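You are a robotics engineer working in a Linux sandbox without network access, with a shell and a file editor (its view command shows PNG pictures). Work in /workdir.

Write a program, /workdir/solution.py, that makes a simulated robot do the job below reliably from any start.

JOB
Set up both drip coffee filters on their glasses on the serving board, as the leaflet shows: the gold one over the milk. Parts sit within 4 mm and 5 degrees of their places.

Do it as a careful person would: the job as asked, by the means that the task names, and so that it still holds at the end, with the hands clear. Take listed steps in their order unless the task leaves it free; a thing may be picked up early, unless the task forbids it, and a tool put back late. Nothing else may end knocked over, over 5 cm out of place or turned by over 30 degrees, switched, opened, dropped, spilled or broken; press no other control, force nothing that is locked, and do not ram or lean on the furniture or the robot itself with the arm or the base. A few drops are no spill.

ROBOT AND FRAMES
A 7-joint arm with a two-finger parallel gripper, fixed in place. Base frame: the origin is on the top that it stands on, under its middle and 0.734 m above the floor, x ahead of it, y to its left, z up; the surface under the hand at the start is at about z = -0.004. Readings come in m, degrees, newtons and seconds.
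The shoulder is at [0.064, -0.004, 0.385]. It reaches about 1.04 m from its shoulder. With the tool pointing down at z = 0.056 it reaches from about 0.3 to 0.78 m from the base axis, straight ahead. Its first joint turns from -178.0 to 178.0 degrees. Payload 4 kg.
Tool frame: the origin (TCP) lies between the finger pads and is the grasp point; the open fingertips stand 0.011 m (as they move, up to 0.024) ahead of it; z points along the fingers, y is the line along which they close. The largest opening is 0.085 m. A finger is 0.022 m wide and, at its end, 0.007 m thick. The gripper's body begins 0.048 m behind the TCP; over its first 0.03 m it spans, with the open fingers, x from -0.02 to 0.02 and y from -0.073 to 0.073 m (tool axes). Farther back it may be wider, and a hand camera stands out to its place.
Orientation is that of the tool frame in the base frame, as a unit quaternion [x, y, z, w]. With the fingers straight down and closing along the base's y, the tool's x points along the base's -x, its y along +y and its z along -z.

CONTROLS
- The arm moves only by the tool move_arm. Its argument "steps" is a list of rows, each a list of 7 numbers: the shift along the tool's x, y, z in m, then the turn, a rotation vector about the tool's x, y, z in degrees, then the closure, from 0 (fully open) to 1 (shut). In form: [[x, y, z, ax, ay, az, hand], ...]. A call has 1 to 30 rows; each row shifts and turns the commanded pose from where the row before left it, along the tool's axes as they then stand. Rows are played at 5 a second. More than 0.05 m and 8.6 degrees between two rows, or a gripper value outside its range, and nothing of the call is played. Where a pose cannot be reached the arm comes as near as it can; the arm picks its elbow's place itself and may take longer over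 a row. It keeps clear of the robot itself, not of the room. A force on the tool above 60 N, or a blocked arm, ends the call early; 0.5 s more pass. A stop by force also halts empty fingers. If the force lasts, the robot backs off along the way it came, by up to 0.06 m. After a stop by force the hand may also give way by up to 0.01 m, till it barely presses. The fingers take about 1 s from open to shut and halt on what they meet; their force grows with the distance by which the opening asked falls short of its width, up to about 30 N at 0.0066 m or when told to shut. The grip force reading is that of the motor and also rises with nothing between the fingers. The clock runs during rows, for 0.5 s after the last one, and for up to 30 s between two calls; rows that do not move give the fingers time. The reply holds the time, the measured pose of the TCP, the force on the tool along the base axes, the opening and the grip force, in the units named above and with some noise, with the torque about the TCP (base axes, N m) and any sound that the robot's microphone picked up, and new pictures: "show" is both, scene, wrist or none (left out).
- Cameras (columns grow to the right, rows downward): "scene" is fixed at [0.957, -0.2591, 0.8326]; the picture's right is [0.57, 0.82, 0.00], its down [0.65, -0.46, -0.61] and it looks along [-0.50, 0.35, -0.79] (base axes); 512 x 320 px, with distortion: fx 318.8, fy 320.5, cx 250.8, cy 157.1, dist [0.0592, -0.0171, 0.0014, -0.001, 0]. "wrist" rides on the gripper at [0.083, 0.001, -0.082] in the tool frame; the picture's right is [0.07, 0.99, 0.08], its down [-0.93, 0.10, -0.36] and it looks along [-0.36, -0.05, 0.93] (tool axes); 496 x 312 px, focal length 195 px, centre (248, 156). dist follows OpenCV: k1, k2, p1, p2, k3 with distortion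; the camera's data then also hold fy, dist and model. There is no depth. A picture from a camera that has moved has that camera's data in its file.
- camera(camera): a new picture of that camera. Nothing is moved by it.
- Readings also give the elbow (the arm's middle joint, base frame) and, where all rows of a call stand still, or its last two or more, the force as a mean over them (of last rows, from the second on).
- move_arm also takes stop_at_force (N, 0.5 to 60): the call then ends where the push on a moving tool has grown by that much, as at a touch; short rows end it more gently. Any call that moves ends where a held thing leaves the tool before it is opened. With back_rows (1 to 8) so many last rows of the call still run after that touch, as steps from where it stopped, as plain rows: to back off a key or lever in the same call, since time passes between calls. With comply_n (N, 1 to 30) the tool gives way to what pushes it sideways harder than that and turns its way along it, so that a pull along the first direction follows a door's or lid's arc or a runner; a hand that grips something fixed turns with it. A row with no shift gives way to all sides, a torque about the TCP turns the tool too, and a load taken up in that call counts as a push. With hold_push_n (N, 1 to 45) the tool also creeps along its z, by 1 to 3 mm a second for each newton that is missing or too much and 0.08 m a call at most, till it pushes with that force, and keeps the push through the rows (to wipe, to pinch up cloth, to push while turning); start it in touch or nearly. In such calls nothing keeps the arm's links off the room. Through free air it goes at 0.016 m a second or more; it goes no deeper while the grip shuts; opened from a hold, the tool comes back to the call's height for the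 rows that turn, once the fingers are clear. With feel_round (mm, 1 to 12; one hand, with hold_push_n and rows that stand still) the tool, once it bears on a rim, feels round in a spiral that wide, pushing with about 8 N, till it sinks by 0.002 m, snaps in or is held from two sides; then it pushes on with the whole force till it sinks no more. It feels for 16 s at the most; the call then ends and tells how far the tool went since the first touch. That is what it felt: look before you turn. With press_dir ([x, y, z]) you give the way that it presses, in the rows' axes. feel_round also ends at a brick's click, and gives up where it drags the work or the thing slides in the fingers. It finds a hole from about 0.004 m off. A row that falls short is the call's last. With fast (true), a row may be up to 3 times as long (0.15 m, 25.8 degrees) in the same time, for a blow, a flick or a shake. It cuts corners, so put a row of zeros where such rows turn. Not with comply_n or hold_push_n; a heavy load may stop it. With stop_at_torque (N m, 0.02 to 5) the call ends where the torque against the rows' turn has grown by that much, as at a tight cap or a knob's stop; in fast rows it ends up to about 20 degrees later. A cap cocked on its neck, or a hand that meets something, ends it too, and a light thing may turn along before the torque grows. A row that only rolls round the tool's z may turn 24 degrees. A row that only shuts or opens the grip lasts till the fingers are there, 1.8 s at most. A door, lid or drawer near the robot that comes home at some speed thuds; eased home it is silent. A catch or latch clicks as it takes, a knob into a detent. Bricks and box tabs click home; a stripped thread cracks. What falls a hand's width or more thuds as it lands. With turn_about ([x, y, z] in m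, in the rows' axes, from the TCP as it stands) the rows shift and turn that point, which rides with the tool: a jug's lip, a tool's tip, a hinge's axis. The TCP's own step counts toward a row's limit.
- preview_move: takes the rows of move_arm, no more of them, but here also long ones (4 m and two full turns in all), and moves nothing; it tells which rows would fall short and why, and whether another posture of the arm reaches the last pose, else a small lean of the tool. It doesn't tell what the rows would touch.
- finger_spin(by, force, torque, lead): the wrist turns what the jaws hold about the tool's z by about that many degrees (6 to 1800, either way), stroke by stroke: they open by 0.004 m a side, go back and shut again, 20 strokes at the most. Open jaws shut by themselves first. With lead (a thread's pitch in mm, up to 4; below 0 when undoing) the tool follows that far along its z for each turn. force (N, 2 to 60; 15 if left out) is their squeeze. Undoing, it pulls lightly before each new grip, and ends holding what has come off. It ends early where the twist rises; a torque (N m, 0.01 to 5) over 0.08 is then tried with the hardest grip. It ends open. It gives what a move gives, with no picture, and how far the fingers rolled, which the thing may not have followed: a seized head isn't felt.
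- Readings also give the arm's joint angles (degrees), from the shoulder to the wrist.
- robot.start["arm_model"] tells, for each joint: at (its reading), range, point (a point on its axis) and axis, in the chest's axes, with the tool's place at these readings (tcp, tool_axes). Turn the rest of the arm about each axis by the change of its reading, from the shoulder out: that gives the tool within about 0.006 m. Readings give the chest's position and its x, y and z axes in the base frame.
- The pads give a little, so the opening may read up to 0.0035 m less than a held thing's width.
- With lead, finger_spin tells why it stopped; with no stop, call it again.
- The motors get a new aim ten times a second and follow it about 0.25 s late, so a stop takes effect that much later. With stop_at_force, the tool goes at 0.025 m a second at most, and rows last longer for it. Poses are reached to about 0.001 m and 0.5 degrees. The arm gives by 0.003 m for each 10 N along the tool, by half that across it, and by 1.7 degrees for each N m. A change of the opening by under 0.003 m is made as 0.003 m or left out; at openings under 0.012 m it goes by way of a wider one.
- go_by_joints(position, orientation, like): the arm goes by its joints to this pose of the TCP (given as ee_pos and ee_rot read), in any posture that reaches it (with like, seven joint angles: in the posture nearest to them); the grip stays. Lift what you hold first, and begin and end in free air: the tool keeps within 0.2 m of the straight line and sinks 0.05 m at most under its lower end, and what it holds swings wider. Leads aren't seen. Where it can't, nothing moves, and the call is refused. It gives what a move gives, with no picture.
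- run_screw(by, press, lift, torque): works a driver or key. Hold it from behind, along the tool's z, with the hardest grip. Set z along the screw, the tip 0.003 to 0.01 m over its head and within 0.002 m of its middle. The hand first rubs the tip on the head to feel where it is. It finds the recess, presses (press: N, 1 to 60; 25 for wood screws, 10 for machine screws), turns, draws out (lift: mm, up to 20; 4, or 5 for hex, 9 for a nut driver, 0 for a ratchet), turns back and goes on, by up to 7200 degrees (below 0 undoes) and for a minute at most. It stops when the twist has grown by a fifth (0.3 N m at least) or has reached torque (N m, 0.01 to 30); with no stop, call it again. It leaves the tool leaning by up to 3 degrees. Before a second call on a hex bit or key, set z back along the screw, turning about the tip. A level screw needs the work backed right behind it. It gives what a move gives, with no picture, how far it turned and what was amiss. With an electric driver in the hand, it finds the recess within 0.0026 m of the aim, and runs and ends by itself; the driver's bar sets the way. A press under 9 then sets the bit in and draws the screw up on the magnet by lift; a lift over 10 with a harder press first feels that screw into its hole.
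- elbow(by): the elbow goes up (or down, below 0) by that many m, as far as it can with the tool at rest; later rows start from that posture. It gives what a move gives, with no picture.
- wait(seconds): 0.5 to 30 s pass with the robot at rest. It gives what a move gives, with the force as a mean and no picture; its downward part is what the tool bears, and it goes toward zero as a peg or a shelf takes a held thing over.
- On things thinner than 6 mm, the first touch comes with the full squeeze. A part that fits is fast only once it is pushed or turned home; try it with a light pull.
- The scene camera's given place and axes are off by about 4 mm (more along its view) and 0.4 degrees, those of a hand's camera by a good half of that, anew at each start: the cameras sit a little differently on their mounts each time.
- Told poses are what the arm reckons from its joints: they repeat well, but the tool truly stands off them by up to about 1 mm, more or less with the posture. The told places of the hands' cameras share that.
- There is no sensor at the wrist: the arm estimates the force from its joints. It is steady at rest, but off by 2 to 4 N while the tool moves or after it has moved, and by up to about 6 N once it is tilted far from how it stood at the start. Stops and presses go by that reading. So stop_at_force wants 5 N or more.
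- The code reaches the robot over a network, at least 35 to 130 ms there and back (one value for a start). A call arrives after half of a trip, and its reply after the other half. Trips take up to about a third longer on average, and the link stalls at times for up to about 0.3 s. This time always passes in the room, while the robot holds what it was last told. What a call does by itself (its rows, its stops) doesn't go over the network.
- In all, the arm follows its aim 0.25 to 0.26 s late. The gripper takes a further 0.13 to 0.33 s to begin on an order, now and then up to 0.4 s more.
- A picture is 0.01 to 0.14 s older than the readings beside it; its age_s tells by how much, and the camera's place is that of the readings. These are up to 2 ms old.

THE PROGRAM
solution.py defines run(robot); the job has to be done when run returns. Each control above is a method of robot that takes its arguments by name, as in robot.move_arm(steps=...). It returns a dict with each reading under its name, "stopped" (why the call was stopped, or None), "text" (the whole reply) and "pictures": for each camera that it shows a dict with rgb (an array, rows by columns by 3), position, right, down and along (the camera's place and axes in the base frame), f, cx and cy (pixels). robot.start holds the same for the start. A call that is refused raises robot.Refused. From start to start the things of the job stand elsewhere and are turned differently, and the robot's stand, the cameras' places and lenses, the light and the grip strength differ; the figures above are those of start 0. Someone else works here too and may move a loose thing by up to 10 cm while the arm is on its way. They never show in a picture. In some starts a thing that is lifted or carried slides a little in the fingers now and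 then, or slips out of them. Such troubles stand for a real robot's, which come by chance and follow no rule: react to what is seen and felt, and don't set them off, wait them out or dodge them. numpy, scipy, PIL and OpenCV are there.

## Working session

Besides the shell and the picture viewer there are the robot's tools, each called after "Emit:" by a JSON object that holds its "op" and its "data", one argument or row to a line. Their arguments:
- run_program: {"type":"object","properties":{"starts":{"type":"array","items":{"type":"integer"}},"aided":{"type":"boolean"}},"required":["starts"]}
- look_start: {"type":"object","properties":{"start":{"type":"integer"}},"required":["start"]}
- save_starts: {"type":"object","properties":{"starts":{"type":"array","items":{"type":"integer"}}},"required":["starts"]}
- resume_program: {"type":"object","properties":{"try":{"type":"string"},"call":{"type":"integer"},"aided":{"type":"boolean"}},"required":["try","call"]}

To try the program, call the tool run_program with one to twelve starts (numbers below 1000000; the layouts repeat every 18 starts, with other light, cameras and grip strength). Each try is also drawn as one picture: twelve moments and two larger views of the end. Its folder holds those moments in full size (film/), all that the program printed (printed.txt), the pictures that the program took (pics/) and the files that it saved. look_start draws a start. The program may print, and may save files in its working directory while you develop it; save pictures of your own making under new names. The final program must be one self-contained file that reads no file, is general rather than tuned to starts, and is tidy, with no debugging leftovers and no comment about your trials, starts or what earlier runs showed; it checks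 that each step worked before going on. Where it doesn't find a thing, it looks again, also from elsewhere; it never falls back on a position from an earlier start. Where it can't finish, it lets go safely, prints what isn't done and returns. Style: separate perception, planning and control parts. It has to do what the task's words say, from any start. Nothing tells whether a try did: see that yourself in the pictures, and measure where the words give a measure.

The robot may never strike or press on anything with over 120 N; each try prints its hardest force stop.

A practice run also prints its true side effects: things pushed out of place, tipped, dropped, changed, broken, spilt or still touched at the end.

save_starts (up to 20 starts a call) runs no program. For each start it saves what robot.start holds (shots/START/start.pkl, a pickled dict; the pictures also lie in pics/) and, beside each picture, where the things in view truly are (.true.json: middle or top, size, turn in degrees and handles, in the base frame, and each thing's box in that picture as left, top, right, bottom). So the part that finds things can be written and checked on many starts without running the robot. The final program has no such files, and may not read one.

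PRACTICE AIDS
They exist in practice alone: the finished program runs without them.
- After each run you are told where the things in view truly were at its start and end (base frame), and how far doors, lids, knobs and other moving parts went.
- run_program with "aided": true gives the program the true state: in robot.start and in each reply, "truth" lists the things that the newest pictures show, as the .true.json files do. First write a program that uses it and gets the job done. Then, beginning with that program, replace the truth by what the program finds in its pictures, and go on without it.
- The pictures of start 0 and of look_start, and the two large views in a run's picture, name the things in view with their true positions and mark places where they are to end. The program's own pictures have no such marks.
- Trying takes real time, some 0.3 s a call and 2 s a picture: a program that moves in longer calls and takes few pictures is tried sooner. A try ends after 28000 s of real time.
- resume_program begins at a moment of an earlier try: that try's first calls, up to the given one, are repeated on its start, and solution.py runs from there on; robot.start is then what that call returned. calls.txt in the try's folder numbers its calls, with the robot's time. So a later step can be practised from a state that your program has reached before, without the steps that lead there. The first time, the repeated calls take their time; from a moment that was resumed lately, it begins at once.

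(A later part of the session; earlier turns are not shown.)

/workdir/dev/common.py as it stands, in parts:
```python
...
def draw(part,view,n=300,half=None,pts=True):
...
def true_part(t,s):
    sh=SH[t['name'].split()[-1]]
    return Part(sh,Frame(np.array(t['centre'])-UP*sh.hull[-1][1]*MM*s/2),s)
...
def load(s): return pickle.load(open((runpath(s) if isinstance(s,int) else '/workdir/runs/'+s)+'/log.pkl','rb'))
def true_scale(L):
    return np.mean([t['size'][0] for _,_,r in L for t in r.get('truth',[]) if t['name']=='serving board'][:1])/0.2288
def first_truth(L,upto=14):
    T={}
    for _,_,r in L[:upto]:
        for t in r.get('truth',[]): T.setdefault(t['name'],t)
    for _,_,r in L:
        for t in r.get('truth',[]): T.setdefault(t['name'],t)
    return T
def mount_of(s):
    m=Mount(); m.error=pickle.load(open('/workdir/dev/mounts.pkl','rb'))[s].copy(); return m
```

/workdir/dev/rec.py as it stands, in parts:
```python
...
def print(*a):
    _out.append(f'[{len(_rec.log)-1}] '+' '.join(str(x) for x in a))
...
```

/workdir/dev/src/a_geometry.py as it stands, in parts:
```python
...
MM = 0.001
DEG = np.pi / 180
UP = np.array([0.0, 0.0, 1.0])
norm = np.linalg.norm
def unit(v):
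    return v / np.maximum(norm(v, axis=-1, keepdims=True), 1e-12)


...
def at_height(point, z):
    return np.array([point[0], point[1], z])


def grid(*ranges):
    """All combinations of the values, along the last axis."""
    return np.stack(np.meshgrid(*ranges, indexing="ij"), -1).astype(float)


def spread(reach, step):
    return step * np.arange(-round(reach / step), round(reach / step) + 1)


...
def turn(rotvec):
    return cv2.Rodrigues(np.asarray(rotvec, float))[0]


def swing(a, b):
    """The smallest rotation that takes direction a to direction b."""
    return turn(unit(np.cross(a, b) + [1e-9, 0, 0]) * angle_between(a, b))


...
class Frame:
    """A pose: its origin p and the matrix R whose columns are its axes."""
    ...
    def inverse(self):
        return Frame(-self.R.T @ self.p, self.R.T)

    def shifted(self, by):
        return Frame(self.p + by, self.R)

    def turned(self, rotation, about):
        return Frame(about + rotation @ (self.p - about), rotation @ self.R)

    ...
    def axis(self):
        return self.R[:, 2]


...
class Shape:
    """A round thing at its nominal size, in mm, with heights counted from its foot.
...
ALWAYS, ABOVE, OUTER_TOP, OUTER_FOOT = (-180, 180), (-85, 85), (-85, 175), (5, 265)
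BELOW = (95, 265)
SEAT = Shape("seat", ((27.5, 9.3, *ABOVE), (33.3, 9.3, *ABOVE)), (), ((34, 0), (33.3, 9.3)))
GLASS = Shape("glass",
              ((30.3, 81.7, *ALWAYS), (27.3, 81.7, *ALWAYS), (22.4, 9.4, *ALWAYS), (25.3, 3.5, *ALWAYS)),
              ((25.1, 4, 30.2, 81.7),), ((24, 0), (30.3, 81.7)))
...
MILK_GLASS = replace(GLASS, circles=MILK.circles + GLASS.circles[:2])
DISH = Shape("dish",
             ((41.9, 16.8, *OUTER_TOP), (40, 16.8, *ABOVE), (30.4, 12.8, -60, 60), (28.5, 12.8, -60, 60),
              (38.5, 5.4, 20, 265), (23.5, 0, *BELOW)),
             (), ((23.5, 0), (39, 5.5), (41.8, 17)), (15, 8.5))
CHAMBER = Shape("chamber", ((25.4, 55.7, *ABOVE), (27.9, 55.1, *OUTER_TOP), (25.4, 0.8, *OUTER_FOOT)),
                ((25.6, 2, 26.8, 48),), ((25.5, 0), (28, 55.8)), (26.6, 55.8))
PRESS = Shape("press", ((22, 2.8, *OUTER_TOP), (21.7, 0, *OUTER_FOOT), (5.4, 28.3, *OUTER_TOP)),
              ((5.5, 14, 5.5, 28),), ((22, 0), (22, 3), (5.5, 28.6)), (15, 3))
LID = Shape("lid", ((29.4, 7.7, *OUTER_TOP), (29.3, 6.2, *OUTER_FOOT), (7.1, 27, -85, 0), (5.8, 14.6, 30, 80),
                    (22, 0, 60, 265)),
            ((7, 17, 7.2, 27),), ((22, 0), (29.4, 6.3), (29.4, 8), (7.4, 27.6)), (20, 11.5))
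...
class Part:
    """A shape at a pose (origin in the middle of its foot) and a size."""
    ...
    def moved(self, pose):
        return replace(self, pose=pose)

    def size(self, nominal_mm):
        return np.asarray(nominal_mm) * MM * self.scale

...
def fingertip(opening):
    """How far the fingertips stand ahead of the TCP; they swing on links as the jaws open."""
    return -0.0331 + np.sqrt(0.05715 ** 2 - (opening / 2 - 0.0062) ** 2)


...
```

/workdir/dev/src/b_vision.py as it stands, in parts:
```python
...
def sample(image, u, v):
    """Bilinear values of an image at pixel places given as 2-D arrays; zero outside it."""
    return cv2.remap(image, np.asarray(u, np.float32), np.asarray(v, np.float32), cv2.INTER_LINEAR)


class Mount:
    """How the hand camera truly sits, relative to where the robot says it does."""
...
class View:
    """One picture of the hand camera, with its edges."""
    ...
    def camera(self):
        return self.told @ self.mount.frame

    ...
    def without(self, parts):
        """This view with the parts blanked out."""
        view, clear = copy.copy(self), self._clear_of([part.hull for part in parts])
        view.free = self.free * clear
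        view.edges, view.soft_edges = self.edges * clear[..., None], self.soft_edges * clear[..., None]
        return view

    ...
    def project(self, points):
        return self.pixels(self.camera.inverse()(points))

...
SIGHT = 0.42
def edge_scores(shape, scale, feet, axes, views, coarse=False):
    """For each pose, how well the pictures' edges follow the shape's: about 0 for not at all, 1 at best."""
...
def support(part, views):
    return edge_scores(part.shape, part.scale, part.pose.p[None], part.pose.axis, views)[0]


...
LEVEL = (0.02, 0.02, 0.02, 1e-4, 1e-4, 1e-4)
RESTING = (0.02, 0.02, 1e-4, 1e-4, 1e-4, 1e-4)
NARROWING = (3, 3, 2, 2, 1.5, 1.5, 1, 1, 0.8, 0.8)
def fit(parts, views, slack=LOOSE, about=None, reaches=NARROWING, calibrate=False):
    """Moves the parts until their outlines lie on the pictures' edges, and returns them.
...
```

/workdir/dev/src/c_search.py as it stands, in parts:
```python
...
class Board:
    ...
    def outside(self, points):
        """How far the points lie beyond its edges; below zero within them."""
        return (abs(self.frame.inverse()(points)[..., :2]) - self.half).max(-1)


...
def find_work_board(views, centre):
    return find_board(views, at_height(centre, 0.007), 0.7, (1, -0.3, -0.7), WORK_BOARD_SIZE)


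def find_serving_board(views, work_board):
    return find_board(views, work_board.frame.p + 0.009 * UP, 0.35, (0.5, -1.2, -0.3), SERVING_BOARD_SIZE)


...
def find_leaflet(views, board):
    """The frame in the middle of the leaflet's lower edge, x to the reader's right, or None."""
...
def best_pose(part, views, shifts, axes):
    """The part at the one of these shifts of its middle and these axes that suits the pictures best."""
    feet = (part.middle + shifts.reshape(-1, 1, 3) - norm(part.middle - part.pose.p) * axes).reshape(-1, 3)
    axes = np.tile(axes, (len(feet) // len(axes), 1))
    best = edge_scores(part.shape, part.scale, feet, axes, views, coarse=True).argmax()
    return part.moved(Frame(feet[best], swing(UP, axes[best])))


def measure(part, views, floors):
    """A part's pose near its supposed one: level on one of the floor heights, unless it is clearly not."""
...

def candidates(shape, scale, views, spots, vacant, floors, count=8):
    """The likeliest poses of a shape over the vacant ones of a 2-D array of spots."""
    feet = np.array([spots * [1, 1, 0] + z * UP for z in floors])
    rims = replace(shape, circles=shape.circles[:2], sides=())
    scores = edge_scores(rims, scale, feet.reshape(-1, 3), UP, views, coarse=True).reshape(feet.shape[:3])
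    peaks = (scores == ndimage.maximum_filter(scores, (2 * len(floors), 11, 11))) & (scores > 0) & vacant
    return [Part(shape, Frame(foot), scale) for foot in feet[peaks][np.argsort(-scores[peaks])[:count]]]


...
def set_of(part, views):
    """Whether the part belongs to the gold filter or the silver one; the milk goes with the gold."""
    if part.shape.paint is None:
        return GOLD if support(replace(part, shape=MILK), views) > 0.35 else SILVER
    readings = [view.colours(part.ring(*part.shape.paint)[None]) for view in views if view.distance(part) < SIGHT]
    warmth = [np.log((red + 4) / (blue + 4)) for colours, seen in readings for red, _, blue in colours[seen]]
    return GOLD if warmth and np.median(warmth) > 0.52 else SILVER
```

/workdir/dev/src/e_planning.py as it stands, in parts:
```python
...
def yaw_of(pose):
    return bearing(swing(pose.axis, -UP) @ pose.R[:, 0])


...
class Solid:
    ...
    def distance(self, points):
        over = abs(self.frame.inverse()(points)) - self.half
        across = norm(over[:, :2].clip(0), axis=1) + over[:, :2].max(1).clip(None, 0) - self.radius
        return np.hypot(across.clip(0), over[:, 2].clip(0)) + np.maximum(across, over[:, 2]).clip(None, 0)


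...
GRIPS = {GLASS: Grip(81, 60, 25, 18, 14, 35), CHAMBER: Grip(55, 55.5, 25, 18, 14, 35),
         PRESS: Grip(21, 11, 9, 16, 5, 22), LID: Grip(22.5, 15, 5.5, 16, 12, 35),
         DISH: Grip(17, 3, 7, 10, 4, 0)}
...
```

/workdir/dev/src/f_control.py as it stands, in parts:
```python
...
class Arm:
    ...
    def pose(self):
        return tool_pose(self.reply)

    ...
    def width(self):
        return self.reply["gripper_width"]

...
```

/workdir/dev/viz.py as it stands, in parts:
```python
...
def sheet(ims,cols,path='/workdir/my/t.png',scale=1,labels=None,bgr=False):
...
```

```bash
cd /workdir/dev; cat > src/d_scene.py <<'E'


STACK = (GLASS, DISH, CHAMBER, PRESS, LID)
STEPS = [(metal, shape.name) for shape in STACK for metal in (GOLD, SILVER)]
SEAT_SPACING, SLAB_THICKNESS = 111, 9.2


def shape_of(key):
    return MILK_GLASS if key == (GOLD, "glass") else STACK[STEPS.index(key) // 2]


def is_there(part, views):
    return support(part, views) > (0.25 if part.shape.name == "glass" else 0.45)


class Scene:
    """What is known of the work place. Parts go by keys such as ("gold", "dish")."""

    def __init__(self, work_board, serving_board, leaflet):
        self.work_board, self.serving_board, self.leaflet = work_board, serving_board, leaflet
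        self.scale, self.level = 2 * serving_board.half[0] / SERVING_BOARD_SIZE[0], work_board.frame.p[2]
        self.seats, self.parts, self.placed = {}, {}, []

    @property
    def floors(self):
        """The heights of the table, the work board and the serving board."""
        return self.level + np.array([-BOARD_THICKNESS, 0, SLAB_THICKNESS * MM * self.scale])

    def floors_at(self, point):
        """The heights on which something near that point could lie level."""
        work, serving = self.work_board.outside(point), self.serving_board.outside(point)
        return self.floors[[work > -0.02, work < 0.03, serving < 0.03]]

    def spots(self, margin, step=0.004):
        return self.work_board.frame(grid(*(spread(half + margin, step) for half in self.work_board.half), 0)[:, :, 0])

    def room(self, points):
        """The level distance from the points to the nearest part."""
        return np.min([norm((points - part.middle)[..., :2], axis=-1) - part.radius for part in self.parts.values()],
                      0, initial=1.0)

    def views_of(self, part, views, itself=None):
        """The views that are near the part, with what stands in front of it blanked out."""
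        others = [other for key, other in self.parts.items() if key != itself and key[1] != "glass"]
        return [view.without([other for other in others if view.distance(other) < view.distance(part)])
                for view in views if view.distance(part) < SIGHT]

    def gauge(self, views):
        """Takes the parts' size and the work board's height from the parts that are plainest to see."""
        heights = self.level + spread(0.018, 0.006)
        parts = [part for shape, count in ((CHAMBER, 2), (LID, 1))
                 for part in candidates(shape, self.scale, views, self.spots(0), True, heights, count)]
        parts = fit(parts, views, LEVEL, calibrate=True)
        self.scale, self.level = parts[0].scale, np.median([part.pose.p[2] for part in parts])

    def calibrate(self, views, felt_level):
        """Adjusts the camera's mount and the parts' size until all views agree with the board's height as felt."""
        rise, self.level = (felt_level - self.level) * UP, felt_level
        views[0].mount.error[:3] += rise @ views[0].told.R
        standing = [part.moved(Frame(at_height(part.middle, felt_level))) for part in self.parts.values()
                    if part.tilt < 3 * DEG and abs((part.pose.p + rise)[2] - felt_level) < 4 * MM]
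        self.scale = fit(standing, views, RESTING, calibrate=True)[0].scale
        for key, part in self.parts.items():
            part = Part(part.shape, part.pose.shifted(rise), self.scale)
            self.parts[key] = measure(part, self.views_of(part, views, key), self.floors_at(part.middle))

    def find_seats(self, views):
        """Measures the serving board's two rings. The leaflet puts the gold filter on the reader's left."""
        frame, around = self.serving_board.frame, spread(0.015, 0.003)
        step = frame.R[:, 0] * np.sign(frame.R[:, 0] @ self.leaflet.R[:, 0]) * SEAT_SPACING * MM * self.scale
        for metal, side in ((GOLD, -0.5), (SILVER, 0.5)):
            ring = Part(SEAT, Frame(at_height(frame.p + side * step, self.floors[2])), self.scale)
            self.seats[metal], = fit([best_pose(ring, views, grid(around, around, 0), UP[None])], views, RESTING)
        return all(is_there(ring, views) for ring in self.seats.values())

    def missing(self):
        return [key for key in STEPS if key not in self.parts]

    def search(self, views, margin=0.1):
        """Looks for the missing parts on and around the work board, the plainest to see first."""
        spots = self.spots(margin)
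        for shape in (CHAMBER, DISH, LID, MILK_GLASS, PRESS, GLASS):
            wanted = [key for key in self.missing() if shape_of(key) is shape]
            if not wanted:
                continue
            needs, found = 0.5 * Part(shape, None, self.scale).radius, []
            for part in candidates(shape, self.scale, views, spots, self.room(spots) > needs, self.floors[:2]):
                seen = self.views_of(part, views)
                part = measure(part, seen, self.floors_at(part.middle))
                found.append((support(part, seen) - 0.2 * part.tilt, part, seen))
            for _, part, seen in sorted(found, key=lambda entry: -entry[0]):
                key = set_of(part, seen), shape.name
                if key in wanted and key not in self.parts and self.room(part.middle) > needs and is_there(part, seen):
                    self.parts[key] = part
E
cat >> common.py <<'E'
def nameof(key): return (('milk' if key[0]==GOLD else 'plain')+' glass') if key[1]=='glass' else key[0]+' filter '+key[1]
def keyof(n): return (GOLD if n[:4] in('gold','milk') else SILVER,n.split()[-1])
E
cat > tdet.py <<'E'
from common import *
np.set_printoptions(precision=1)
for s in range(int(sys.argv[1]),18,2):
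    L=load(s); m=Mount(); T=first_truth(L); sc=true_scale(L); t=time.time()
    O,V,C=([View(r,m) for _,_,r in L if r.get('tag')==g and 'wrist' in r['pictures']] for g in('over','survey','seats'))
    B=find_work_board(O+V,np.array(T['serving board']['centre'])); S=Scene(B,find_serving_board(O,B),find_leaflet(O,B))
    S.gauge(V+C); s0=S.scale; l0=S.level; S.search(V+C)
    S.calibrate(V+C,[r['ee_pos'][2] for _,_,r in L if r.get('tag')=='touch' and r['stopped']][0]-fingertip(.012)-.0093*sc); ok=S.find_seats(C)
    o=[]
    for k,p in S.parts.items():
        W=S.views_of(p,V+C,k); tt=T[nameof(k)]; e=norm(p.middle-tt['centre'])*1000
        if e>1.6 or p.tilt>.01 or tt['tilt'] or k==(SILVER,'glass'): o.append(f"{k[0][0]}{k[1]} e{e:.1f} t{p.tilt/DEG:.0f}/{tt['tilt']} {support(p,W):.2f}")
    a,b=(q.pose.p for q in S.seats.values())
    print(s,ok,f'scale {100*(s0/sc-1):.1f} {100*(S.scale/sc-1):.1f} dl {1000*(l0-S.level):.1f} seat {norm(a-b)/sc*1000:.1f}',((a+b)/2-T['serving board']['centre'])[:2]*1000,(m.error-mount_of(s).error)*1000,'MISSING' if S.missing() else '',*S.missing(),'|'.join(o),round(time.time()-t))
    pickle.dump((m.error,S.scale,S.level),open(f'/tmp/cal{s}.pkl','wb'))
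E
python tdet.py 0 > /tmp/o0 & python tdet.py 1 > /tmp/o1; wait; sort -n /tmp/o0 /tmp/o1
```

```text
0 True scale -0.6 -0.2 dl 3.1 seat 110.8 [0.2 0.3] [-0.1 -0.1  0.   0.2 -0.5  0.4]  gdish e0.4 t6/6 0.88|sdish e1.1 t7/6 0.86|sglass e0.6 t0/0 0.55 16
1 True scale -0.7 -0.2 dl -0.5 seat 110.9 [0.3 0.2] [ 0.1 -0.5 -0.4 -0.9 -1.2  1.3]  sglass e1.6 t0/0 0.36 14
2 True scale -1.0 0.1 dl 1.2 seat 111.3 [0.9 0. ] [ 0.1 -0.2 -0.4 -0.6 -0.5 -0. ]  sglass e0.6 t0/0 0.39 14
3 True scale -0.2 -0.0 dl -0.2 seat 110.9 [-0.2  0.3] [-0.4  0.1 -0.6 -0.2  0.3 -0.5]  sdish e0.9 t23/23 0.81|sglass e0.9 t0/0 0.42 15
4 True scale -1.4 -0.3 dl 2.5 seat 110.8 [-0.3  0.2] [-0.2 -0.1  0.1 -0.3  0.5  0.4]  glid e0.5 t18/17 0.84|sglass e0.6 t0/0 0.31 13
5 True scale -0.6 -0.4 dl -2.6 seat 110.9 [-0.9  0.5] [-0.7 -0.   0.5 -0.8  1.3 -0.2]  sdish e2.1 t0/0 0.78|gpress e1.9 t0/0 0.72|sglass e1.5 t0/0 0.35 14
6 True scale -0.5 -0.2 dl -1.0 seat 110.9 [ 0.2 -0.1] [-0.4 -0.  -0.1 -0.3  0.7  0.1]  glid e0.9 t19/20 0.81|sglass e0.5 t0/0 0.36 13
7 True scale -0.5 -0.3 dl -0.4 seat 110.9 [-0.5  0.4] [ 0.2  0.1  0.3 -0.2  0.6  0.3]  sglass e0.8 t0/0 0.39 15
8 True scale -0.3 -0.1 dl 2.6 seat 104.1 [-0.1  4.1] [-0.2 -0.3  0.3 -0.7  0.2 -0.9]  spress e0.9 t15/17 0.66|gpress e2.2 t23/21 0.54|sglass e0.8 t0/0 0.38 14
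9 True scale -0.9 -0.0 dl 1.6 seat 111.1 [0.7 0. ] [ 0.1 -0.2  0.1 -0.1 -0.1  0.2]  spress e0.9 t19/21 0.70|sglass e0.6 t0/0 0.40 15
10 True scale -0.7 -0.2 dl 1.5 seat 110.9 [-0.2 -0.5] [ 0.3 -0.3  0.7  0.7 -1.3  1.1]  sdish e0.8 t20/20 0.84|sglass e1.0 t0/0 0.50 14
11 True scale -0.2 -0.3 dl 0.6 seat 110.8 [-0.5 -0.9] [-0.1  0.3  1.   1.3  1.8 -0.7]  gdish e1.2 t6/6 0.86|sdish e1.4 t20/20 0.79|slid e1.8 t0/0 0.87|gglass e1.7 t0/0 0.61|sglass e1.6 t0/0 0.41 15
12 True scale -1.0 0.1 dl 2.5 seat 111.2 [-0.3 -0. ] [ 0.   0.1 -0.2 -0.2 -0.1 -0.6]  sglass e0.4 t0/0 0.53 14
13 True scale -1.6 -0.1 dl -0.4 seat 104.4 [ 2.8 -3.2] [-0.3 -0.2 -0.3  0.4  0.6  1.6]  gdish e1.7 t0/0 0.86|glid e1.7 t18/17 0.87|sglass e1.3 t0/0 0.44 14
14 True scale -1.1 -0.3 dl 3.3 seat 111.0 [-0.7 -0.3] [-0.1  0.7  0.7  1.3  1.1 -0.8]  slid e1.7 t0/0 0.88|sglass e1.5 t0/0 0.49 16
15 True scale -0.5 -0.0 dl -1.8 seat 111.1 [-0.6 -0.3] [ 0.2 -0.2  0.3 -1.3 -0.8 -0.2]  sglass e0.6 t0/0 0.55 14
16 True scale -1.4 -0.1 dl 0.9 seat 111.0 [-0.2 -0.1] [ 0.3 -0.2 -0.3 -0.5 -1.5 -0.1]  sglass e0.6 t0/0 0.38 14
17 True scale -0.5 -0.2 dl 4.9 seat 111.0 [-0.9 -0.3] [ 0.2  0.2  0.2  0.  -0.1 -0.9]  sglass e0.9 t0/0 0.53 14
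```

```bash
cd /workdir/dev; cat > t.py <<'E'
from common import *
S_=np.zeros((2,121,73)); ims=[]
for s in range(18):
    L=load(s); sc=true_scale(L); T=first_truth(L); m=mount_of(s)
    V=[View(r,m) for i,(_,_,r) in enumerate(L) if r.get('tag') in('seats',) and 'wrist' in r['pictures']]
    S=T['serving board']; SB=Frame(at_height(S['centre'],S['centre'][2]),turn(S['yaw']*DEG*UP))
    seats=fit([Part(SEAT,Frame(SB([x*sc,0,0])),sc) for x in(-.0555,.0555)],V,LEVEL)
    if s in(8,13): ims+=[draw(p,v,236) for p in seats for v in V[:2]]
    for p in seats:
      for v in V:
        e=(v.camera.p-p.pose.p)/MM/sc; th=np.linspace(0,2*np.pi,90,endpoint=False); rad=np.c_[np.cos(th),np.sin(th),0*th]; r,h=30.4,9.3
        phi=np.arctan2(rad@e-r,e[2]-h); ds=np.linspace(-12.2,12.2,123)
        P=p.pose.p+MM*sc*((r+ds[None]+0*phi[:,None])[...,None]*rad[:,None]+h*UP)
        u,w=v.project(P); t=sample(v.tone,u,w); fr=sample(v.free,u,w)[:,1:-1]>.99; sl=norm(t[:,2:]-t[:,:-2],axis=2); bi=np.round(np.degrees(phi)/2.5).astype(int).clip(-36,36)+36
        for a in range(len(th)): S_[0,:,bi[a]]+=sl[a]*fr[a]; S_[1,:,bi[a]]+=fr[a]
m=(S_[0]/np.maximum(S_[1],10))[:,16:57]; im=cv2.applyColorMap((m/np.percentile(m,99.5)*255).clip(0,255).astype('u1'),cv2.COLORMAP_INFERNO)[...,::-1]; im=cv2.resize(im,None,fx=6,fy=2,interpolation=0)
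for r in(22,24,26,28,30,32,34,36,38): im[int((r-30.4)*10+121),::8 if r!=30 else 3]=255
im[::4,123]=255
sheet([im]+ims,5)
E
python t.py
```

```text
(no output)
```

View /workdir/my/t.png

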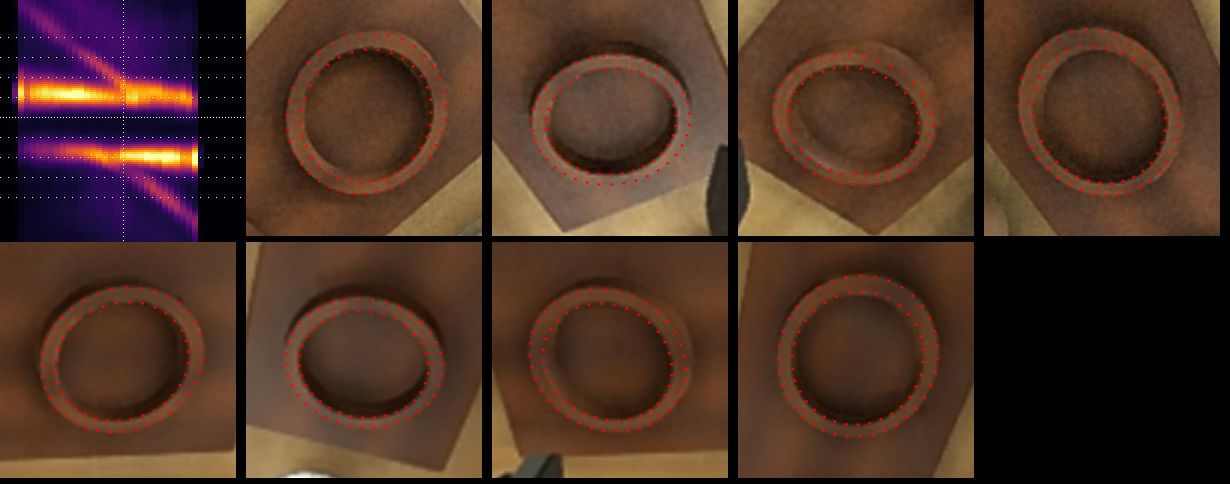

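```bash
cd /workdir/dev; python - <<'E'
p='src/a_geometry.py'; s=open(p).read()
a=s.index('SEAT = Shape'); b=s.index('GLASS = Shape')
s=s[:a]+'''SEAT = Shape("seat", ((27.7, 9.3, *ABOVE), (33.9, 9.3, *ABOVE), (27.7, 0, -85, -10), (33.9, 0, 10, 85)),
             (), ((34, 0), (34, 9.3)))
'''+s[b:]
open(p,'w').write(s)
p='src/d_scene.py'; s=open(p).read()
s=s.replace("spread(0.015, 0.003)","spread(0.016, 0.002)")
s=s.replace("        return all(is_there(ring, views) for ring in self.seats.values())","""        left, right = self.seats.values()
        return is_there(left, views) and is_there(right, views) and abs(norm(right.pose.p - left.pose.p) - norm(step)) < 3 * MM""")
open(p,'w').write(s)
p='src/c_search.py'; s=open(p).read()
s=s.replace('''def candidates(''','''def measure_held(part, view):
    """A held part's pose: as supposed, unless it has clearly slid or swung between the pads."""
    tool, tipping = view.tool, 0.03 if part.shape is DISH else 0.003
    pads = Frame(tool([0, 0, 0.02]), tool.R)
    stayed, = fit([part], [view], (0.0007, 0.0003, 0.0002, tipping, 0.003, 1e-4), pads, NARROWING[2:])
    shifts = grid(spread(0.009, 0.003), 0, 0.006 + spread(0.018, 0.002)) @ tool.R.T
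    axes = np.array([turn(angle * DEG * tool.R[:, 1]) @ stayed.pose.axis for angle in spread(24, 8)])
    slides = [best_pose(stayed, [view], shifts[len(shifts) // 2], stayed.pose.axis[None]),
              best_pose(stayed, [view], shifts, axes)]
    slides = [fit([slid], [view], (0.001, 0.0003, 0.001, tipping, swinging, 1e-4), pads)[0]
              for slid, swinging in zip(slides, (0.005, 0.05))]
    return max(zip([stayed, *slides], (0, 0.06, 0.14)), key=lambda entry: support(entry[0], [view]) - entry[1])[0]


def candidates(''')
open(p,'w').write(s)
E
cat > thand.py <<'E'
from common import *
np.set_printoptions(precision=1)
def centred(part,tool):
    h=tool.inverse()@part.pose
    if part.shape is DISH: return h.shifted([-h.p[0],0,0])
    g=h(part.size(GRIPS[GLASS if part.shape.name=='glass' else part.shape].height)*UP)
    h=h.turned(swing(h.axis,unit(h.axis*[1,0,1])),g); return h.shifted([0,-h.p[1],0])
E={}
for s in range(18):
    L=load(s); m=Mount(); m.error,sc,lev=pickle.load(open(f'/tmp/cal{s}.pkl','rb')); H=None
    for i,(n,k,r) in enumerate(L):
        tag=(r.get('tag') or 'x').split(' ',1)
        if tag[0] not in('hover','shut','lift','carry','set') or 'wrist' not in r['pictures']: continue
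        t=[t for t in r['truth'] if t['name']==tag[1]]
        if not t: continue
        t=t[0]; v=View(r,m); sh=shape_of(keyof(tag[1]))
        if tag[0]=='hover':
            H=None; part=None
            if t['tilt']: continue
            part=replace(true_part(t,sc),shape=sh); z=lev if abs(part.pose.p[2]-lev)<.005 else lev-.0115
            q=part=measure(part,[v],[z])
        elif part is None or r['gripper_width']<.001: continue
        elif tag[0]=='shut': H=centred(part,v.tool); q=part.moved(v.tool@H)
        elif tag[0]=='set' and sh is PRESS: continue
        else:
            q=measure_held(part.moved(v.tool@H),v)
        e=(q.middle-t['centre'])*1000; e[:2]=e[:2]@turn(yaw_of(v.tool)*UP)[:2,:2]; row=[*e,q.tilt/DEG-t['tilt'],support(q,[v])*10]
        E.setdefault((sh.name,tag[0]),[]).append(row)
        if norm(e)>2.6 or abs(row[3])>3: print(s,i,*tag,np.array(row))
for k,v in E.items(): print(k,np.mean(v,0),np.std(v,0)[:4],np.min(v,0)[4].round(1))
E
python thand.py
```

```text
1 60 shut gold filter dish [ 0.3  0.2 -2.2 -4.   5.6]
1 82 shut silver filter dish [ 0.6  0.1 -2.2 -4.   5.7]
1 83 lift silver filter dish [ 3.4 -4.5  6.1 -2.9  8.5]
1 84 carry silver filter dish [ 3.2 -3.3  5.2  3.1  8.2]
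1 87 set silver filter dish [ 3.1 -3.2  5.8  4.7  7.7]
2 67 set silver filter dish [1.3 1.8 2.8 0.8 8.1]
3 49 shut gold filter dish [ 0.4  0.8 -3.3 -5.   6.5]
3 50 lift gold filter dish [ 1.5  4.   4.6 -4.1  8.1]
3 51 carry gold filter dish [1.9 3.3 5.3 5.2 8.1]
3 54 set gold filter dish [2.4 3.9 4.9 5.  8.1]
4 50 shut gold filter dish [ 0.5  0.7 -3.4 -5.   6.9]
4 51 lift gold filter dish [ 0.1  0.7 -4.3 -3.4  7.2]
4 55 set gold filter dish [-0.   0.1 -4.6  6.   7.6]
4 62 shut silver filter dish [-0.5  0.4 -3.4 -5.   6. ]
4 63 lift silver filter dish [-1.   0.9 -3.6 -3.9  6.3]
4 64 carry silver filter dish [-1.7 -0.7 -4.1  7.1  6.4]
4 67 set silver filter dish [-1.  -0.8 -4.1  5.9  6.1]
4 107 hover silver filter press [ 7.1  5.3  7.4 17.7  1.9]
5 50 shut gold filter dish [-0.5  0.9 -3.6 -5.   5.7]
5 51 lift gold filter dish [-0.4  0.9 -4.3 -3.8  5.8]
5 52 carry gold filter dish [-1.4  0.9 -4.3  5.9  5.6]
5 55 set gold filter dish [ 0.1  0.2 -3.9  6.   5.5]
5 62 shut silver filter dish [ 0.4  2.5 -3.6 -4.   6.2]
5 63 lift silver filter dish [ 1.7 -0.3  2.  -1.   7.7]
5 64 carry silver filter dish [ 0.5 -1.4  3.4  3.   7.2]
5 67 set silver filter dish [ 1.9 -2.3  6.6  8.5  6.7]
6 49 shut gold filter dish [-0.1  0.7 -2.6 -4.   6.6]
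6 61 shut silver filter dish [ 0.2 -0.6 -3.6 -5.   6.3]
6 62 lift silver filter dish [-0.6  0.  -4.1 -4.   6.5]
6 63 carry silver filter dish [ 0.2  1.7  2.3 -0.   8.6]
6 66 set silver filter dish [-1.2  0.3 -3.7  4.3  6.5]
8 49 shut gold filter dish [-0.7  0.9 -2.9 -4.   5.5]
8 51 carry gold filter dish [ 1.6 -1.4  3.2  3.7  7.6]
8 54 set gold filter dish [ 1.4 -2.2  3.4  3.1  7.6]
8 61 shut silver filter dish [ 0.4  0.8 -2.9 -4.   5.1]
8 62 lift silver filter dish [ 0.8 -2.5  2.7 -1.8  8. ]
8 63 carry silver filter dish [ 1.3 -1.7  3.9  3.6  7.4]
8 66 set silver filter dish [ 3.  -2.2  5.6  3.5  6.8]
10 50 shut gold filter dish [ 0.2 -1.7 -4.7 -6.   7.3]
10 51 lift gold filter dish [ 0.2 -1.5 -5.4 -4.9  7.5]
10 52 carry gold filter dish [-0.3 -1.1 -5.1  7.2  7.3]
10 55 set gold filter dish [-0.2 -1.5 -5.8  7.4  7.4]
12 50 shut gold filter dish [-0.1  0.1 -2.3 -4.   7.2]
12 52 carry gold filter dish [-1.  -0.2 -3.3  5.2  8. ]
12 55 set gold filter dish [-1.2  0.3 -4.5  5.   8.2]
12 62 shut silver filter dish [-1.  -1.2 -2.4 -3.   6.5]
13 50 shut gold filter dish [ 1.4  0.5 -2.1 -4.   7. ]
13 55 set gold filter dish [1.6 2.6 4.1 4.5 8.2]
13 62 shut silver filter dish [ 1.3  0.9 -1.1 -4.   6.3]
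14 51 lift gold filter dish [-0.1 -2.3  2.6 -1.9  8.8]
14 55 set gold filter dish [ 0.5 -2.3  3.4  4.7  8.6]
17 49 shut gold filter dish [-0.1  1.5 -2.3 -3.   7.1]
17 51 carry gold filter dish [ 0.5 -1.4  2.9  1.1  8.7]
17 54 set gold filter dish [-0.2 -0.5  2.7  3.3  8.2]
17 66 set silver filter dish [ 1.2 -1.6  3.1  2.1  8. ]
('glass', 'hover') [ 0.1 -0.  -0.   0.   6.7] [0.5 0.4 0.5 0. ] 5.1
('glass', 'shut') [ 0.1  0.  -0.   0.2  6. ] [0.5 0.4 0.6 0.1] 4.0
('glass', 'lift') [ 0.2  0.1 -0.1  0.2  6.1] [0.5 0.5 0.5 0.1] 4.3
('glass', 'carry') [ 0.3 -0.   0.   0.1  6.9] [0.5 0.4 0.4 0.3] 5.3
('glass', 'set') [ 0.3  0.1 -0.   0.2  7.3] [0.5 0.5 0.4 0.2] 5.6
('chamber', 'hover') [-0.2  0.1 -0.1  0.   8.5] [0.5 0.5 0.4 0. ] 7.7
('chamber', 'shut') [-0.4 -0.1 -0.1  0.1  8. ] [0.6 0.5 0.4 0.1] 6.7
('chamber', 'lift') [-0.3  0.  -0.1  0.2  8.2] [0.5 0.4 0.5 0.1] 6.8
('chamber', 'carry') [-0.2  0.   0.1  0.1  7.7] [0.6 0.5 0.5 0.3] 6.4
('chamber', 'set') [-0.2  0.   0.   0.1  8. ] [0.6 0.4 0.5 0.4] 7.1
('press', 'hover') [ 0.1  0.2 -0.1  0.5  7.6] [1.4 1.  1.4 3. ] 1.9
('press', 'shut') [-0.   0.  -0.4  0.2  8. ] [0.6 0.5 0.5 0.1] 6.7
('press', 'lift') [-0.2  0.1 -0.4  0.2  7.9] [0.6 0.5 0.5 0.1] 6.6
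('press', 'carry') [ 0.3  0.1 -0.3  0.   8.2] [0.6 0.4 0.5 0.3] 7.1
('lid', 'hover') [ 0.   0.1 -0.2  0.   9.5] [0.6 0.5 0.3 0. ] 8.9
('lid', 'shut') [ 0.1  0.1 -0.3  0.2  9.5] [0.5 0.6 0.3 0.1] 8.6
('lid', 'lift') [-0.1  0.1 -0.2  0.2  9.2] [0.6 0.4 0.5 0.1] 8.3
('lid', 'carry') [ 0.1  0.  -0.3 -0.   8.7] [0.6 0.4 0.5 0.3] 8.0
('lid', 'set') [-0.3  0.  -0.2  0.1  8.8] [0.5 0.4 0.4 0.4] 7.7
('dish', 'hover') [ 0.  -0.  -0.1  0.   8.7] [0.5 0.5 0.3 0. ] 7.7
('dish', 'shut') [ 0.2  0.1 -2.1 -3.3  6.9] [0.6 0.9 1.1 1.3] 5.1
('dish', 'lift') [ 0.3 -0.3 -0.2 -1.5  8.2] [0.9 1.4 2.4 1.5] 5.8
('dish', 'carry') [ 0.2 -0.4  0.5  1.9  8.2] [1.  1.2 2.5 2.3] 5.6
('dish', 'set') [ 0.5 -0.3  0.6  2.7  8.1] [1.1 1.4 3.2 2.5] 5.5
```

```bash
cd /workdir/dev; python - <<'E'
p='src/c_search.py'; s=open(p).read()
a=s.index('def measure_held'); b=s.index('def candidates(')
s=s[:a]+'''def measure_held(part, view):
    """A held part's pose: as supposed, unless it has clearly slid or swung between the pads.

    A dish hangs by its wall, so it can also tip about the pinch.
    """
    pads = Frame(view.tool([0, 0, 0.02]), view.tool.R)
    held = pads.inverse() @ part.pose
    tips, tipping = (spread(8 * DEG, DEG), 0.01) if part.shape is DISH else (0, 0.003)
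    slides, results = 0.006 + spread(0.018, 0.001), []
    for doubt, swinging, moves in ((0, 0.003, grid(0, 0, 0, tips, 0, 0)),
                                   (0.08, 0.005, grid(0, 0, slides, tips, 0, 0)),
                                   (0.16, 0.05, grid(spread(0.009, 0.0015), 0, slides, 0, spread(0.5, 0.05), 0))):
        moves = moves.reshape(-1, 6)
        turns = Rotation.from_rotvec(moves[:, 3:])
        feet, axes = pads(turns.apply(held.p) + moves[:, :3]), turns.apply(held.axis) @ pads.R.T
        best = edge_scores(part.shape, part.scale, feet, axes, [view]).argmax()
        found, = fit([part.moved(Frame(feet[best], swing(UP, axes[best])))], [view],
                     (0.0005, 0.0002, 0.0002, tipping, swinging, 1e-4), pads, NARROWING[4:])
        results.append((support(found, [view]) - doubt, found))
    return max(results, key=lambda result: result[0])[1]


'''+s[b:]
open(p,'w').write(s)
E
sed -i "s/if norm(e)>2.6 or abs(row\[3\])>3:/if tag[0]!='shut' and (norm(e)>2.2 or abs(row[3])>3):/; s/^for k,v in E.items(): print/for k,v in E.items():\n  if k[1]=='carry' or k[0]=='dish': print/" thand.py; python thand.py
```

```text
4 107 hover silver filter press [ 7.1  5.3  7.4 17.7  1.9]
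5 63 lift silver filter dish [ 0.8  2.  -0.8  0.1  7.6]
10 51 lift gold filter dish [-0.1 -1.9 -1.4 -1.5  8.9]
10 52 carry gold filter dish [-0.5 -1.9 -1.   1.6  9. ]
10 55 set gold filter dish [-0.5 -2.4 -1.5  1.4  8.9]
12 64 carry silver filter dish [-0.3 -1.8 -1.3  0.2  8.3]
('glass', 'carry') [ 0.2 -0.   0.   0.1  6.9] [0.5 0.4 0.4 0.3] 5.3
('chamber', 'carry') [-0.3  0.   0.   0.1  7.7] [0.6 0.5 0.4 0.3] 6.4
('press', 'carry') [ 0.3  0.1 -0.3  0.   8.2] [0.6 0.4 0.5 0.3] 7.1
('lid', 'carry') [ 0.1  0.  -0.3 -0.   8.7] [0.6 0.5 0.5 0.3] 8.0
('dish', 'hover') [ 0.  -0.  -0.1  0.   8.7] [0.5 0.5 0.3 0. ] 7.7
('dish', 'shut') [ 0.2  0.1 -2.1 -3.3  6.9] [0.6 0.9 1.1 1.3] 5.1
('dish', 'lift') [ 0.1  0.  -0.2 -0.3  8.6] [0.6 0.9 0.6 0.5] 7.6
('dish', 'carry') [-0.1 -0.  -0.2  0.4  8.7] [0.5 0.8 0.6 0.5] 8.0
('dish', 'set') [ 0.   0.1 -0.2  0.2  8.7] [0.5 0.8 0.6 0.7] 7.7
```

```bash
cd /workdir/dev; cat > t.py <<'E'
from common import *
ims=[]
def wire(im,v,c,h,col):
    P=c+grid((-1,1),(-1,1),(-1,1)).reshape(-1,3)*h
    for i in range(8):
        for j in range(i):
            if bin(i^j).count('1')==1:
                Q=np.linspace(P[i],P[j],40); Q=Q[v.camera.inverse()(Q)[:,2]>.02]
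                for x,y in zip(*v.project(Q)): cv2.circle(im,(int(x*1.25+.5),int(y*1.25+.5)),0,col,-1)
for s,ii in((8,(5,7,8,96,102)),(1,(65,))):
    L=load(s); m=mount_of(s)
    for i in ii:
        v=View(L[i][2],m); im=cv2.resize((255*(v.rgb/255)**.6).astype('u1'),None,fx=1.25,fy=1.25)
        wire(im,v,np.array([.02,.04,.085]),[.11,.17,.015],(255,0,0)); ims.append(im)
sheet(ims,2)
E
python t.py
```

```text
(no output)
```

View /workdir/my/t.png

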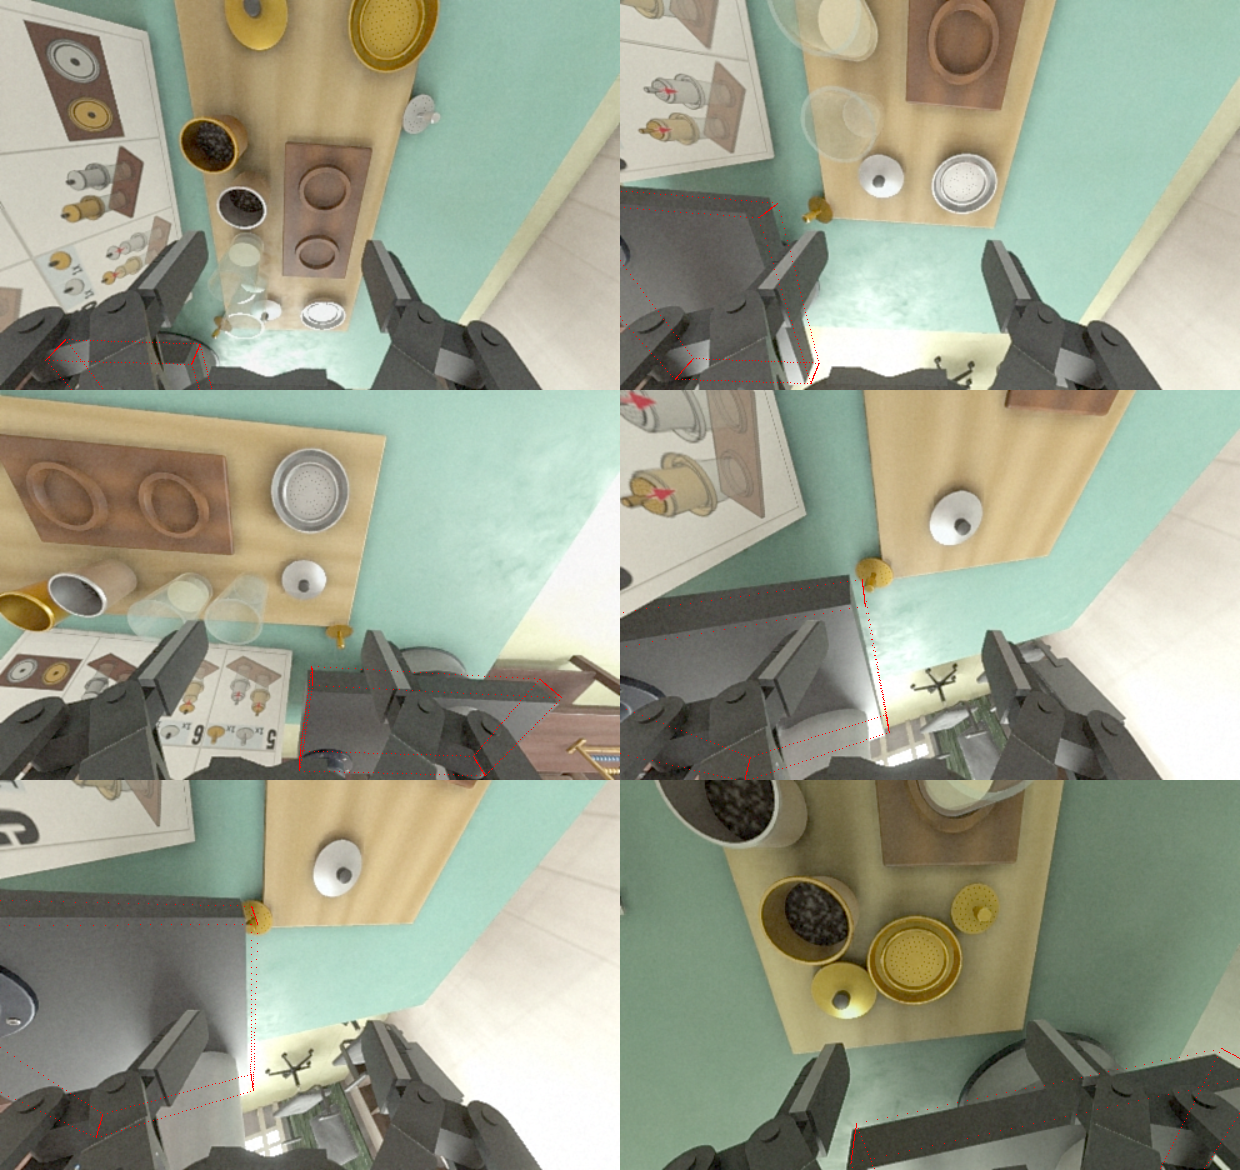

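```bash
cd /workdir; cat > solution.py <<'E'
import numpy as np
def run(robot):
    for rows in ([[0,0,-.05,0,0,0,0]], [[0,0,-.05,0,0,0,0],[-.8,0,0,0,0,0,0]], [[0,0,0,0,0,-170,0],[0,0,0,0,0,-100,0]], [[.28,-.2,0,0,0,0,0],[0,0,.27,0,0,0,0]]):
        r=robot.preview_move(steps=rows); print({k:str(v)[:420] for k,v in r.items()})
    r=robot.move_arm(steps=[[0,0,-.05,0,0,0,0]],show='none')
    r=robot.go_by_joints(position=r['ee_pos'],orientation=r['ee_rot'],like=[47,25,0,80,0,75,133]); print(r['text'])
E
cd dev; cat > t.py <<'E'
from common import *
J=[];El=[];st={};W={}
for s in range(18):
    L=load(s); sc=true_scale(L)
    for n,k,r in L[1:]:
        if 'joint angles' in r: J.append(r['joint angles']); El.append(r['elbow'][2])
        t=r['tag'].split()
        if 'stop_at_force' in k: st.setdefault((t[0],t[-1]),[]).append(bool(r['stopped']))
        if t[0]=='shut': W.setdefault(t[-1],[]).append(r['gripper_width']/sc*1000)
print(np.min(J,0),np.max(J,0),min(El)); print({k:(sum(v),len(v)) for k,v in st.items()}); print({k:np.percentile(v,[0,50,100]).round(1) for k,v in W.items()})
E
python t.py
```

```text
[-127.7    3.3  -78.7    2.4 -101.4  -20.3 -148.6] [ 97.5  90.6  67.  142.4 112.4  92.3 151.8] 0.3821
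{('touch', 'touch'): (18, 36), ('down', 'glass'): (0, 37), ('set', 'glass'): (1, 36), ('down', 'dish'): (0, 37), ('set', 'dish'): (0, 36), ('down', 'chamber'): (0, 36), ('set', 'chamber'): (3, 36), ('down', 'press'): (0, 35), ('set', 'press'): (35, 35), ('down', 'lid'): (0, 37), ('set', 'lid'): (2, 36)}
{'glass': array([58.3, 59.7, 60.3]), 'dish': array([2.9, 3.9, 4.7]), 'chamber': array([53.5, 54.8, 55.2]), 'press': array([11.2, 11.7, 11.9]), 'lid': array([14.1, 14.6, 15. ])}
```

Emit:
{"op": "run_program", "data": {
  "starts": [0],
  "aided": true
}}

```text
start 0: the program ran to its end; ended at 2 s after 6 calls; force stops 0; side effects: none; picture: runs/009_start0/film.png
truly, at the start (base frame, m): milk glass middle [0.63, 0.193, 0.048], turned -47.0 degrees; gold filter dish middle [0.259, -0.014, 0.007], turned -6.0 degrees; gold filter chamber middle [0.341, 0.217, 0.035], turned 27.0 degrees; gold filter press middle [0.281, 0.125, 0.022], turned 21.0 degrees; gold filter lid middle [0.721, 0.16, 0.022], turned -54.0 degrees; plain glass middle [0.431, 0.221, 0.048], turned 89.0 degrees; silver filter dish middle [0.725, -0.039, 0.007], turned 128.0 degrees; silver filter chamber middle [0.538, 0.194, 0.035], turned -90.0 degrees; silver filter press middle [0.533, -0.028, 0.011], turned -80.0 degrees; silver filter lid middle [0.234, 0.233, 0.022], turned -155.0 degrees; leaflet middle [0.456, 0.382, 0.129], turned -5.0 degrees; coffee work board middle [0.479, 0.121, 0.002], turned -3.0 degrees; serving board middle [0.477, 0.084, 0.017], turned -3.0 degrees
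truly, at the end (base frame, m): milk glass middle [0.63, 0.193, 0.048], turned -47.0 degrees; gold filter dish middle [0.259, -0.014, 0.007], turned -6.0 degrees; gold filter chamber middle [0.341, 0.217, 0.035], turned 27.0 degrees; gold filter press middle [0.281, 0.125, 0.022], turned 21.0 degrees; gold filter lid middle [0.721, 0.16, 0.022], turned -54.0 degrees; plain glass middle [0.431, 0.221, 0.048], turned 89.0 degrees; silver filter dish middle [0.725, -0.039, 0.007], turned 128.0 degrees; silver filter chamber middle [0.538, 0.194, 0.035], turned -90.0 degrees; silver filter press middle [0.533, -0.028, 0.011], turned -80.0 degrees; silver filter lid middle [0.234, 0.233, 0.022], turned -155.0 degrees; leaflet middle [0.456, 0.382, 0.129], turned -5.0 degrees
 0.0 degrees; no clear posture reaches the last pose from here)', 'truth': "[{'name': 'milk glass', 'centre': [0.63, 0.193, 0.048], 'size': [0.061, 0.059, 0.082], 'yaw': -47.0, 'tilt': 0, 'foot_top_z': [0.008, 0.089]}, {'name': 'gold filter dish', 'centre': [0.259, -0.014, 0.007], 'size': [0.084, 0.081, 0.017], 'yaw': -6.0, 'tilt': 6, 'foot_top_z': [-0.006, 0.02]}, {'name': 'gold filter chamber', 'centre': [0.341, 0.217, 0.035], 'size': [0.056, 0.054, 0.056], 'yaw': 27.0, 'tilt': 0, 'foot_to", 'pictures': '{}'}
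{'stopped': 'None', 'text': 'would fall short: row 1, 2 (row 1: joint 6, 7 at its end (1 is at the shoulder); short by 0.002 m and 70.0 degrees; another posture of the arm reaches the last pose)', 'would fall short': 'row 1, 2 (row 1: joint 6, 7 at its end (1 is at the shoulder); short by 0.002 m and 70.0 degrees; another posture of the arm reaches the last pose)', 'truth': "[{'name': 'milk glass', 'centre': [0.63, 0.193, 0.048], 'size': [0.061, 0.059, 0.082], 'yaw': -47.0, 'tilt': 0, 'foot_top_z': [0.008, 0.089]}, {'name': 'gold filter dish', 'centre': [0.259, -0.014, 0.007], 'size': [0.084, 0.081, 0.017], 'yaw': -6.0, 'tilt': 6, 'foot_top_z': [-0.006, 0.02]}, {'name': 'gold filter chamber', 'centre': [0.341, 0.217, 0.035], 'size': [0.056, 0.054, 0.056], 'yaw': 27.0, 'tilt': 0, 'foot_to", 'pictures': '{}'}
{'stopped': 'None', 'text': 'would fall short: row 2 (row 2: joint 4 at its end (1 is at the shoulder); short by 0.189 m and 0.0 degrees; no clear posture reaches the last pose from here)', 'would fall short': 'row 2 (row 2: joint 4 at its end (1 is at the shoulder); short by 0.189 m and 0.0 degrees; no clear posture reaches the last pose from here)', 'truth': "[{'name': 'milk glass', 'centre': [0.63, 0.193, 0.048], 'size': [0.061, 0.059, 0.082], 'yaw': -47.0, 'tilt': 0, 'foot_top_z': [0.008, 0.089]}, {'name': 'gold filter dish', 'centre': [0.259, -0.014, 0.007], 'size': [0.084, 0.081, 0.017], 'yaw': -6.0, 'tilt': 6, 'foot_top_z': [-0.006, 0.02]}, {'name': 'gold filter chamber', 'centre': [0.341, 0.217, 0.035], 'size': [0.056, 0.054, 0.056], 'yaw': 27.0, 'tilt': 0, 'foot_to", 'pictures': '{}'}
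t: 2.2
ee_pos: [0.3872, 0.3526, 0.3828]
ee_rot: [0.0, 1.0, 0.001, 0.001]
ft_force: [-1.2, 1.5, -0.1]
torque: [-0.17, -0.25, -0.12]
gripper_width: 0.0853
grasp_force: 0.0
joint angles: [45.8, 24.7, -1.8, 79.1, 0.8, 76.1, 132.4]
elbow: [0.186, 0.122, 0.767]
chest position: [-0.0, 0.0001, 0.3848]
chest axes: [[1.0, 0.0, 0.0], [0.0, 1.0, 0.0], [0.0, 0.0, 1.0]]
```

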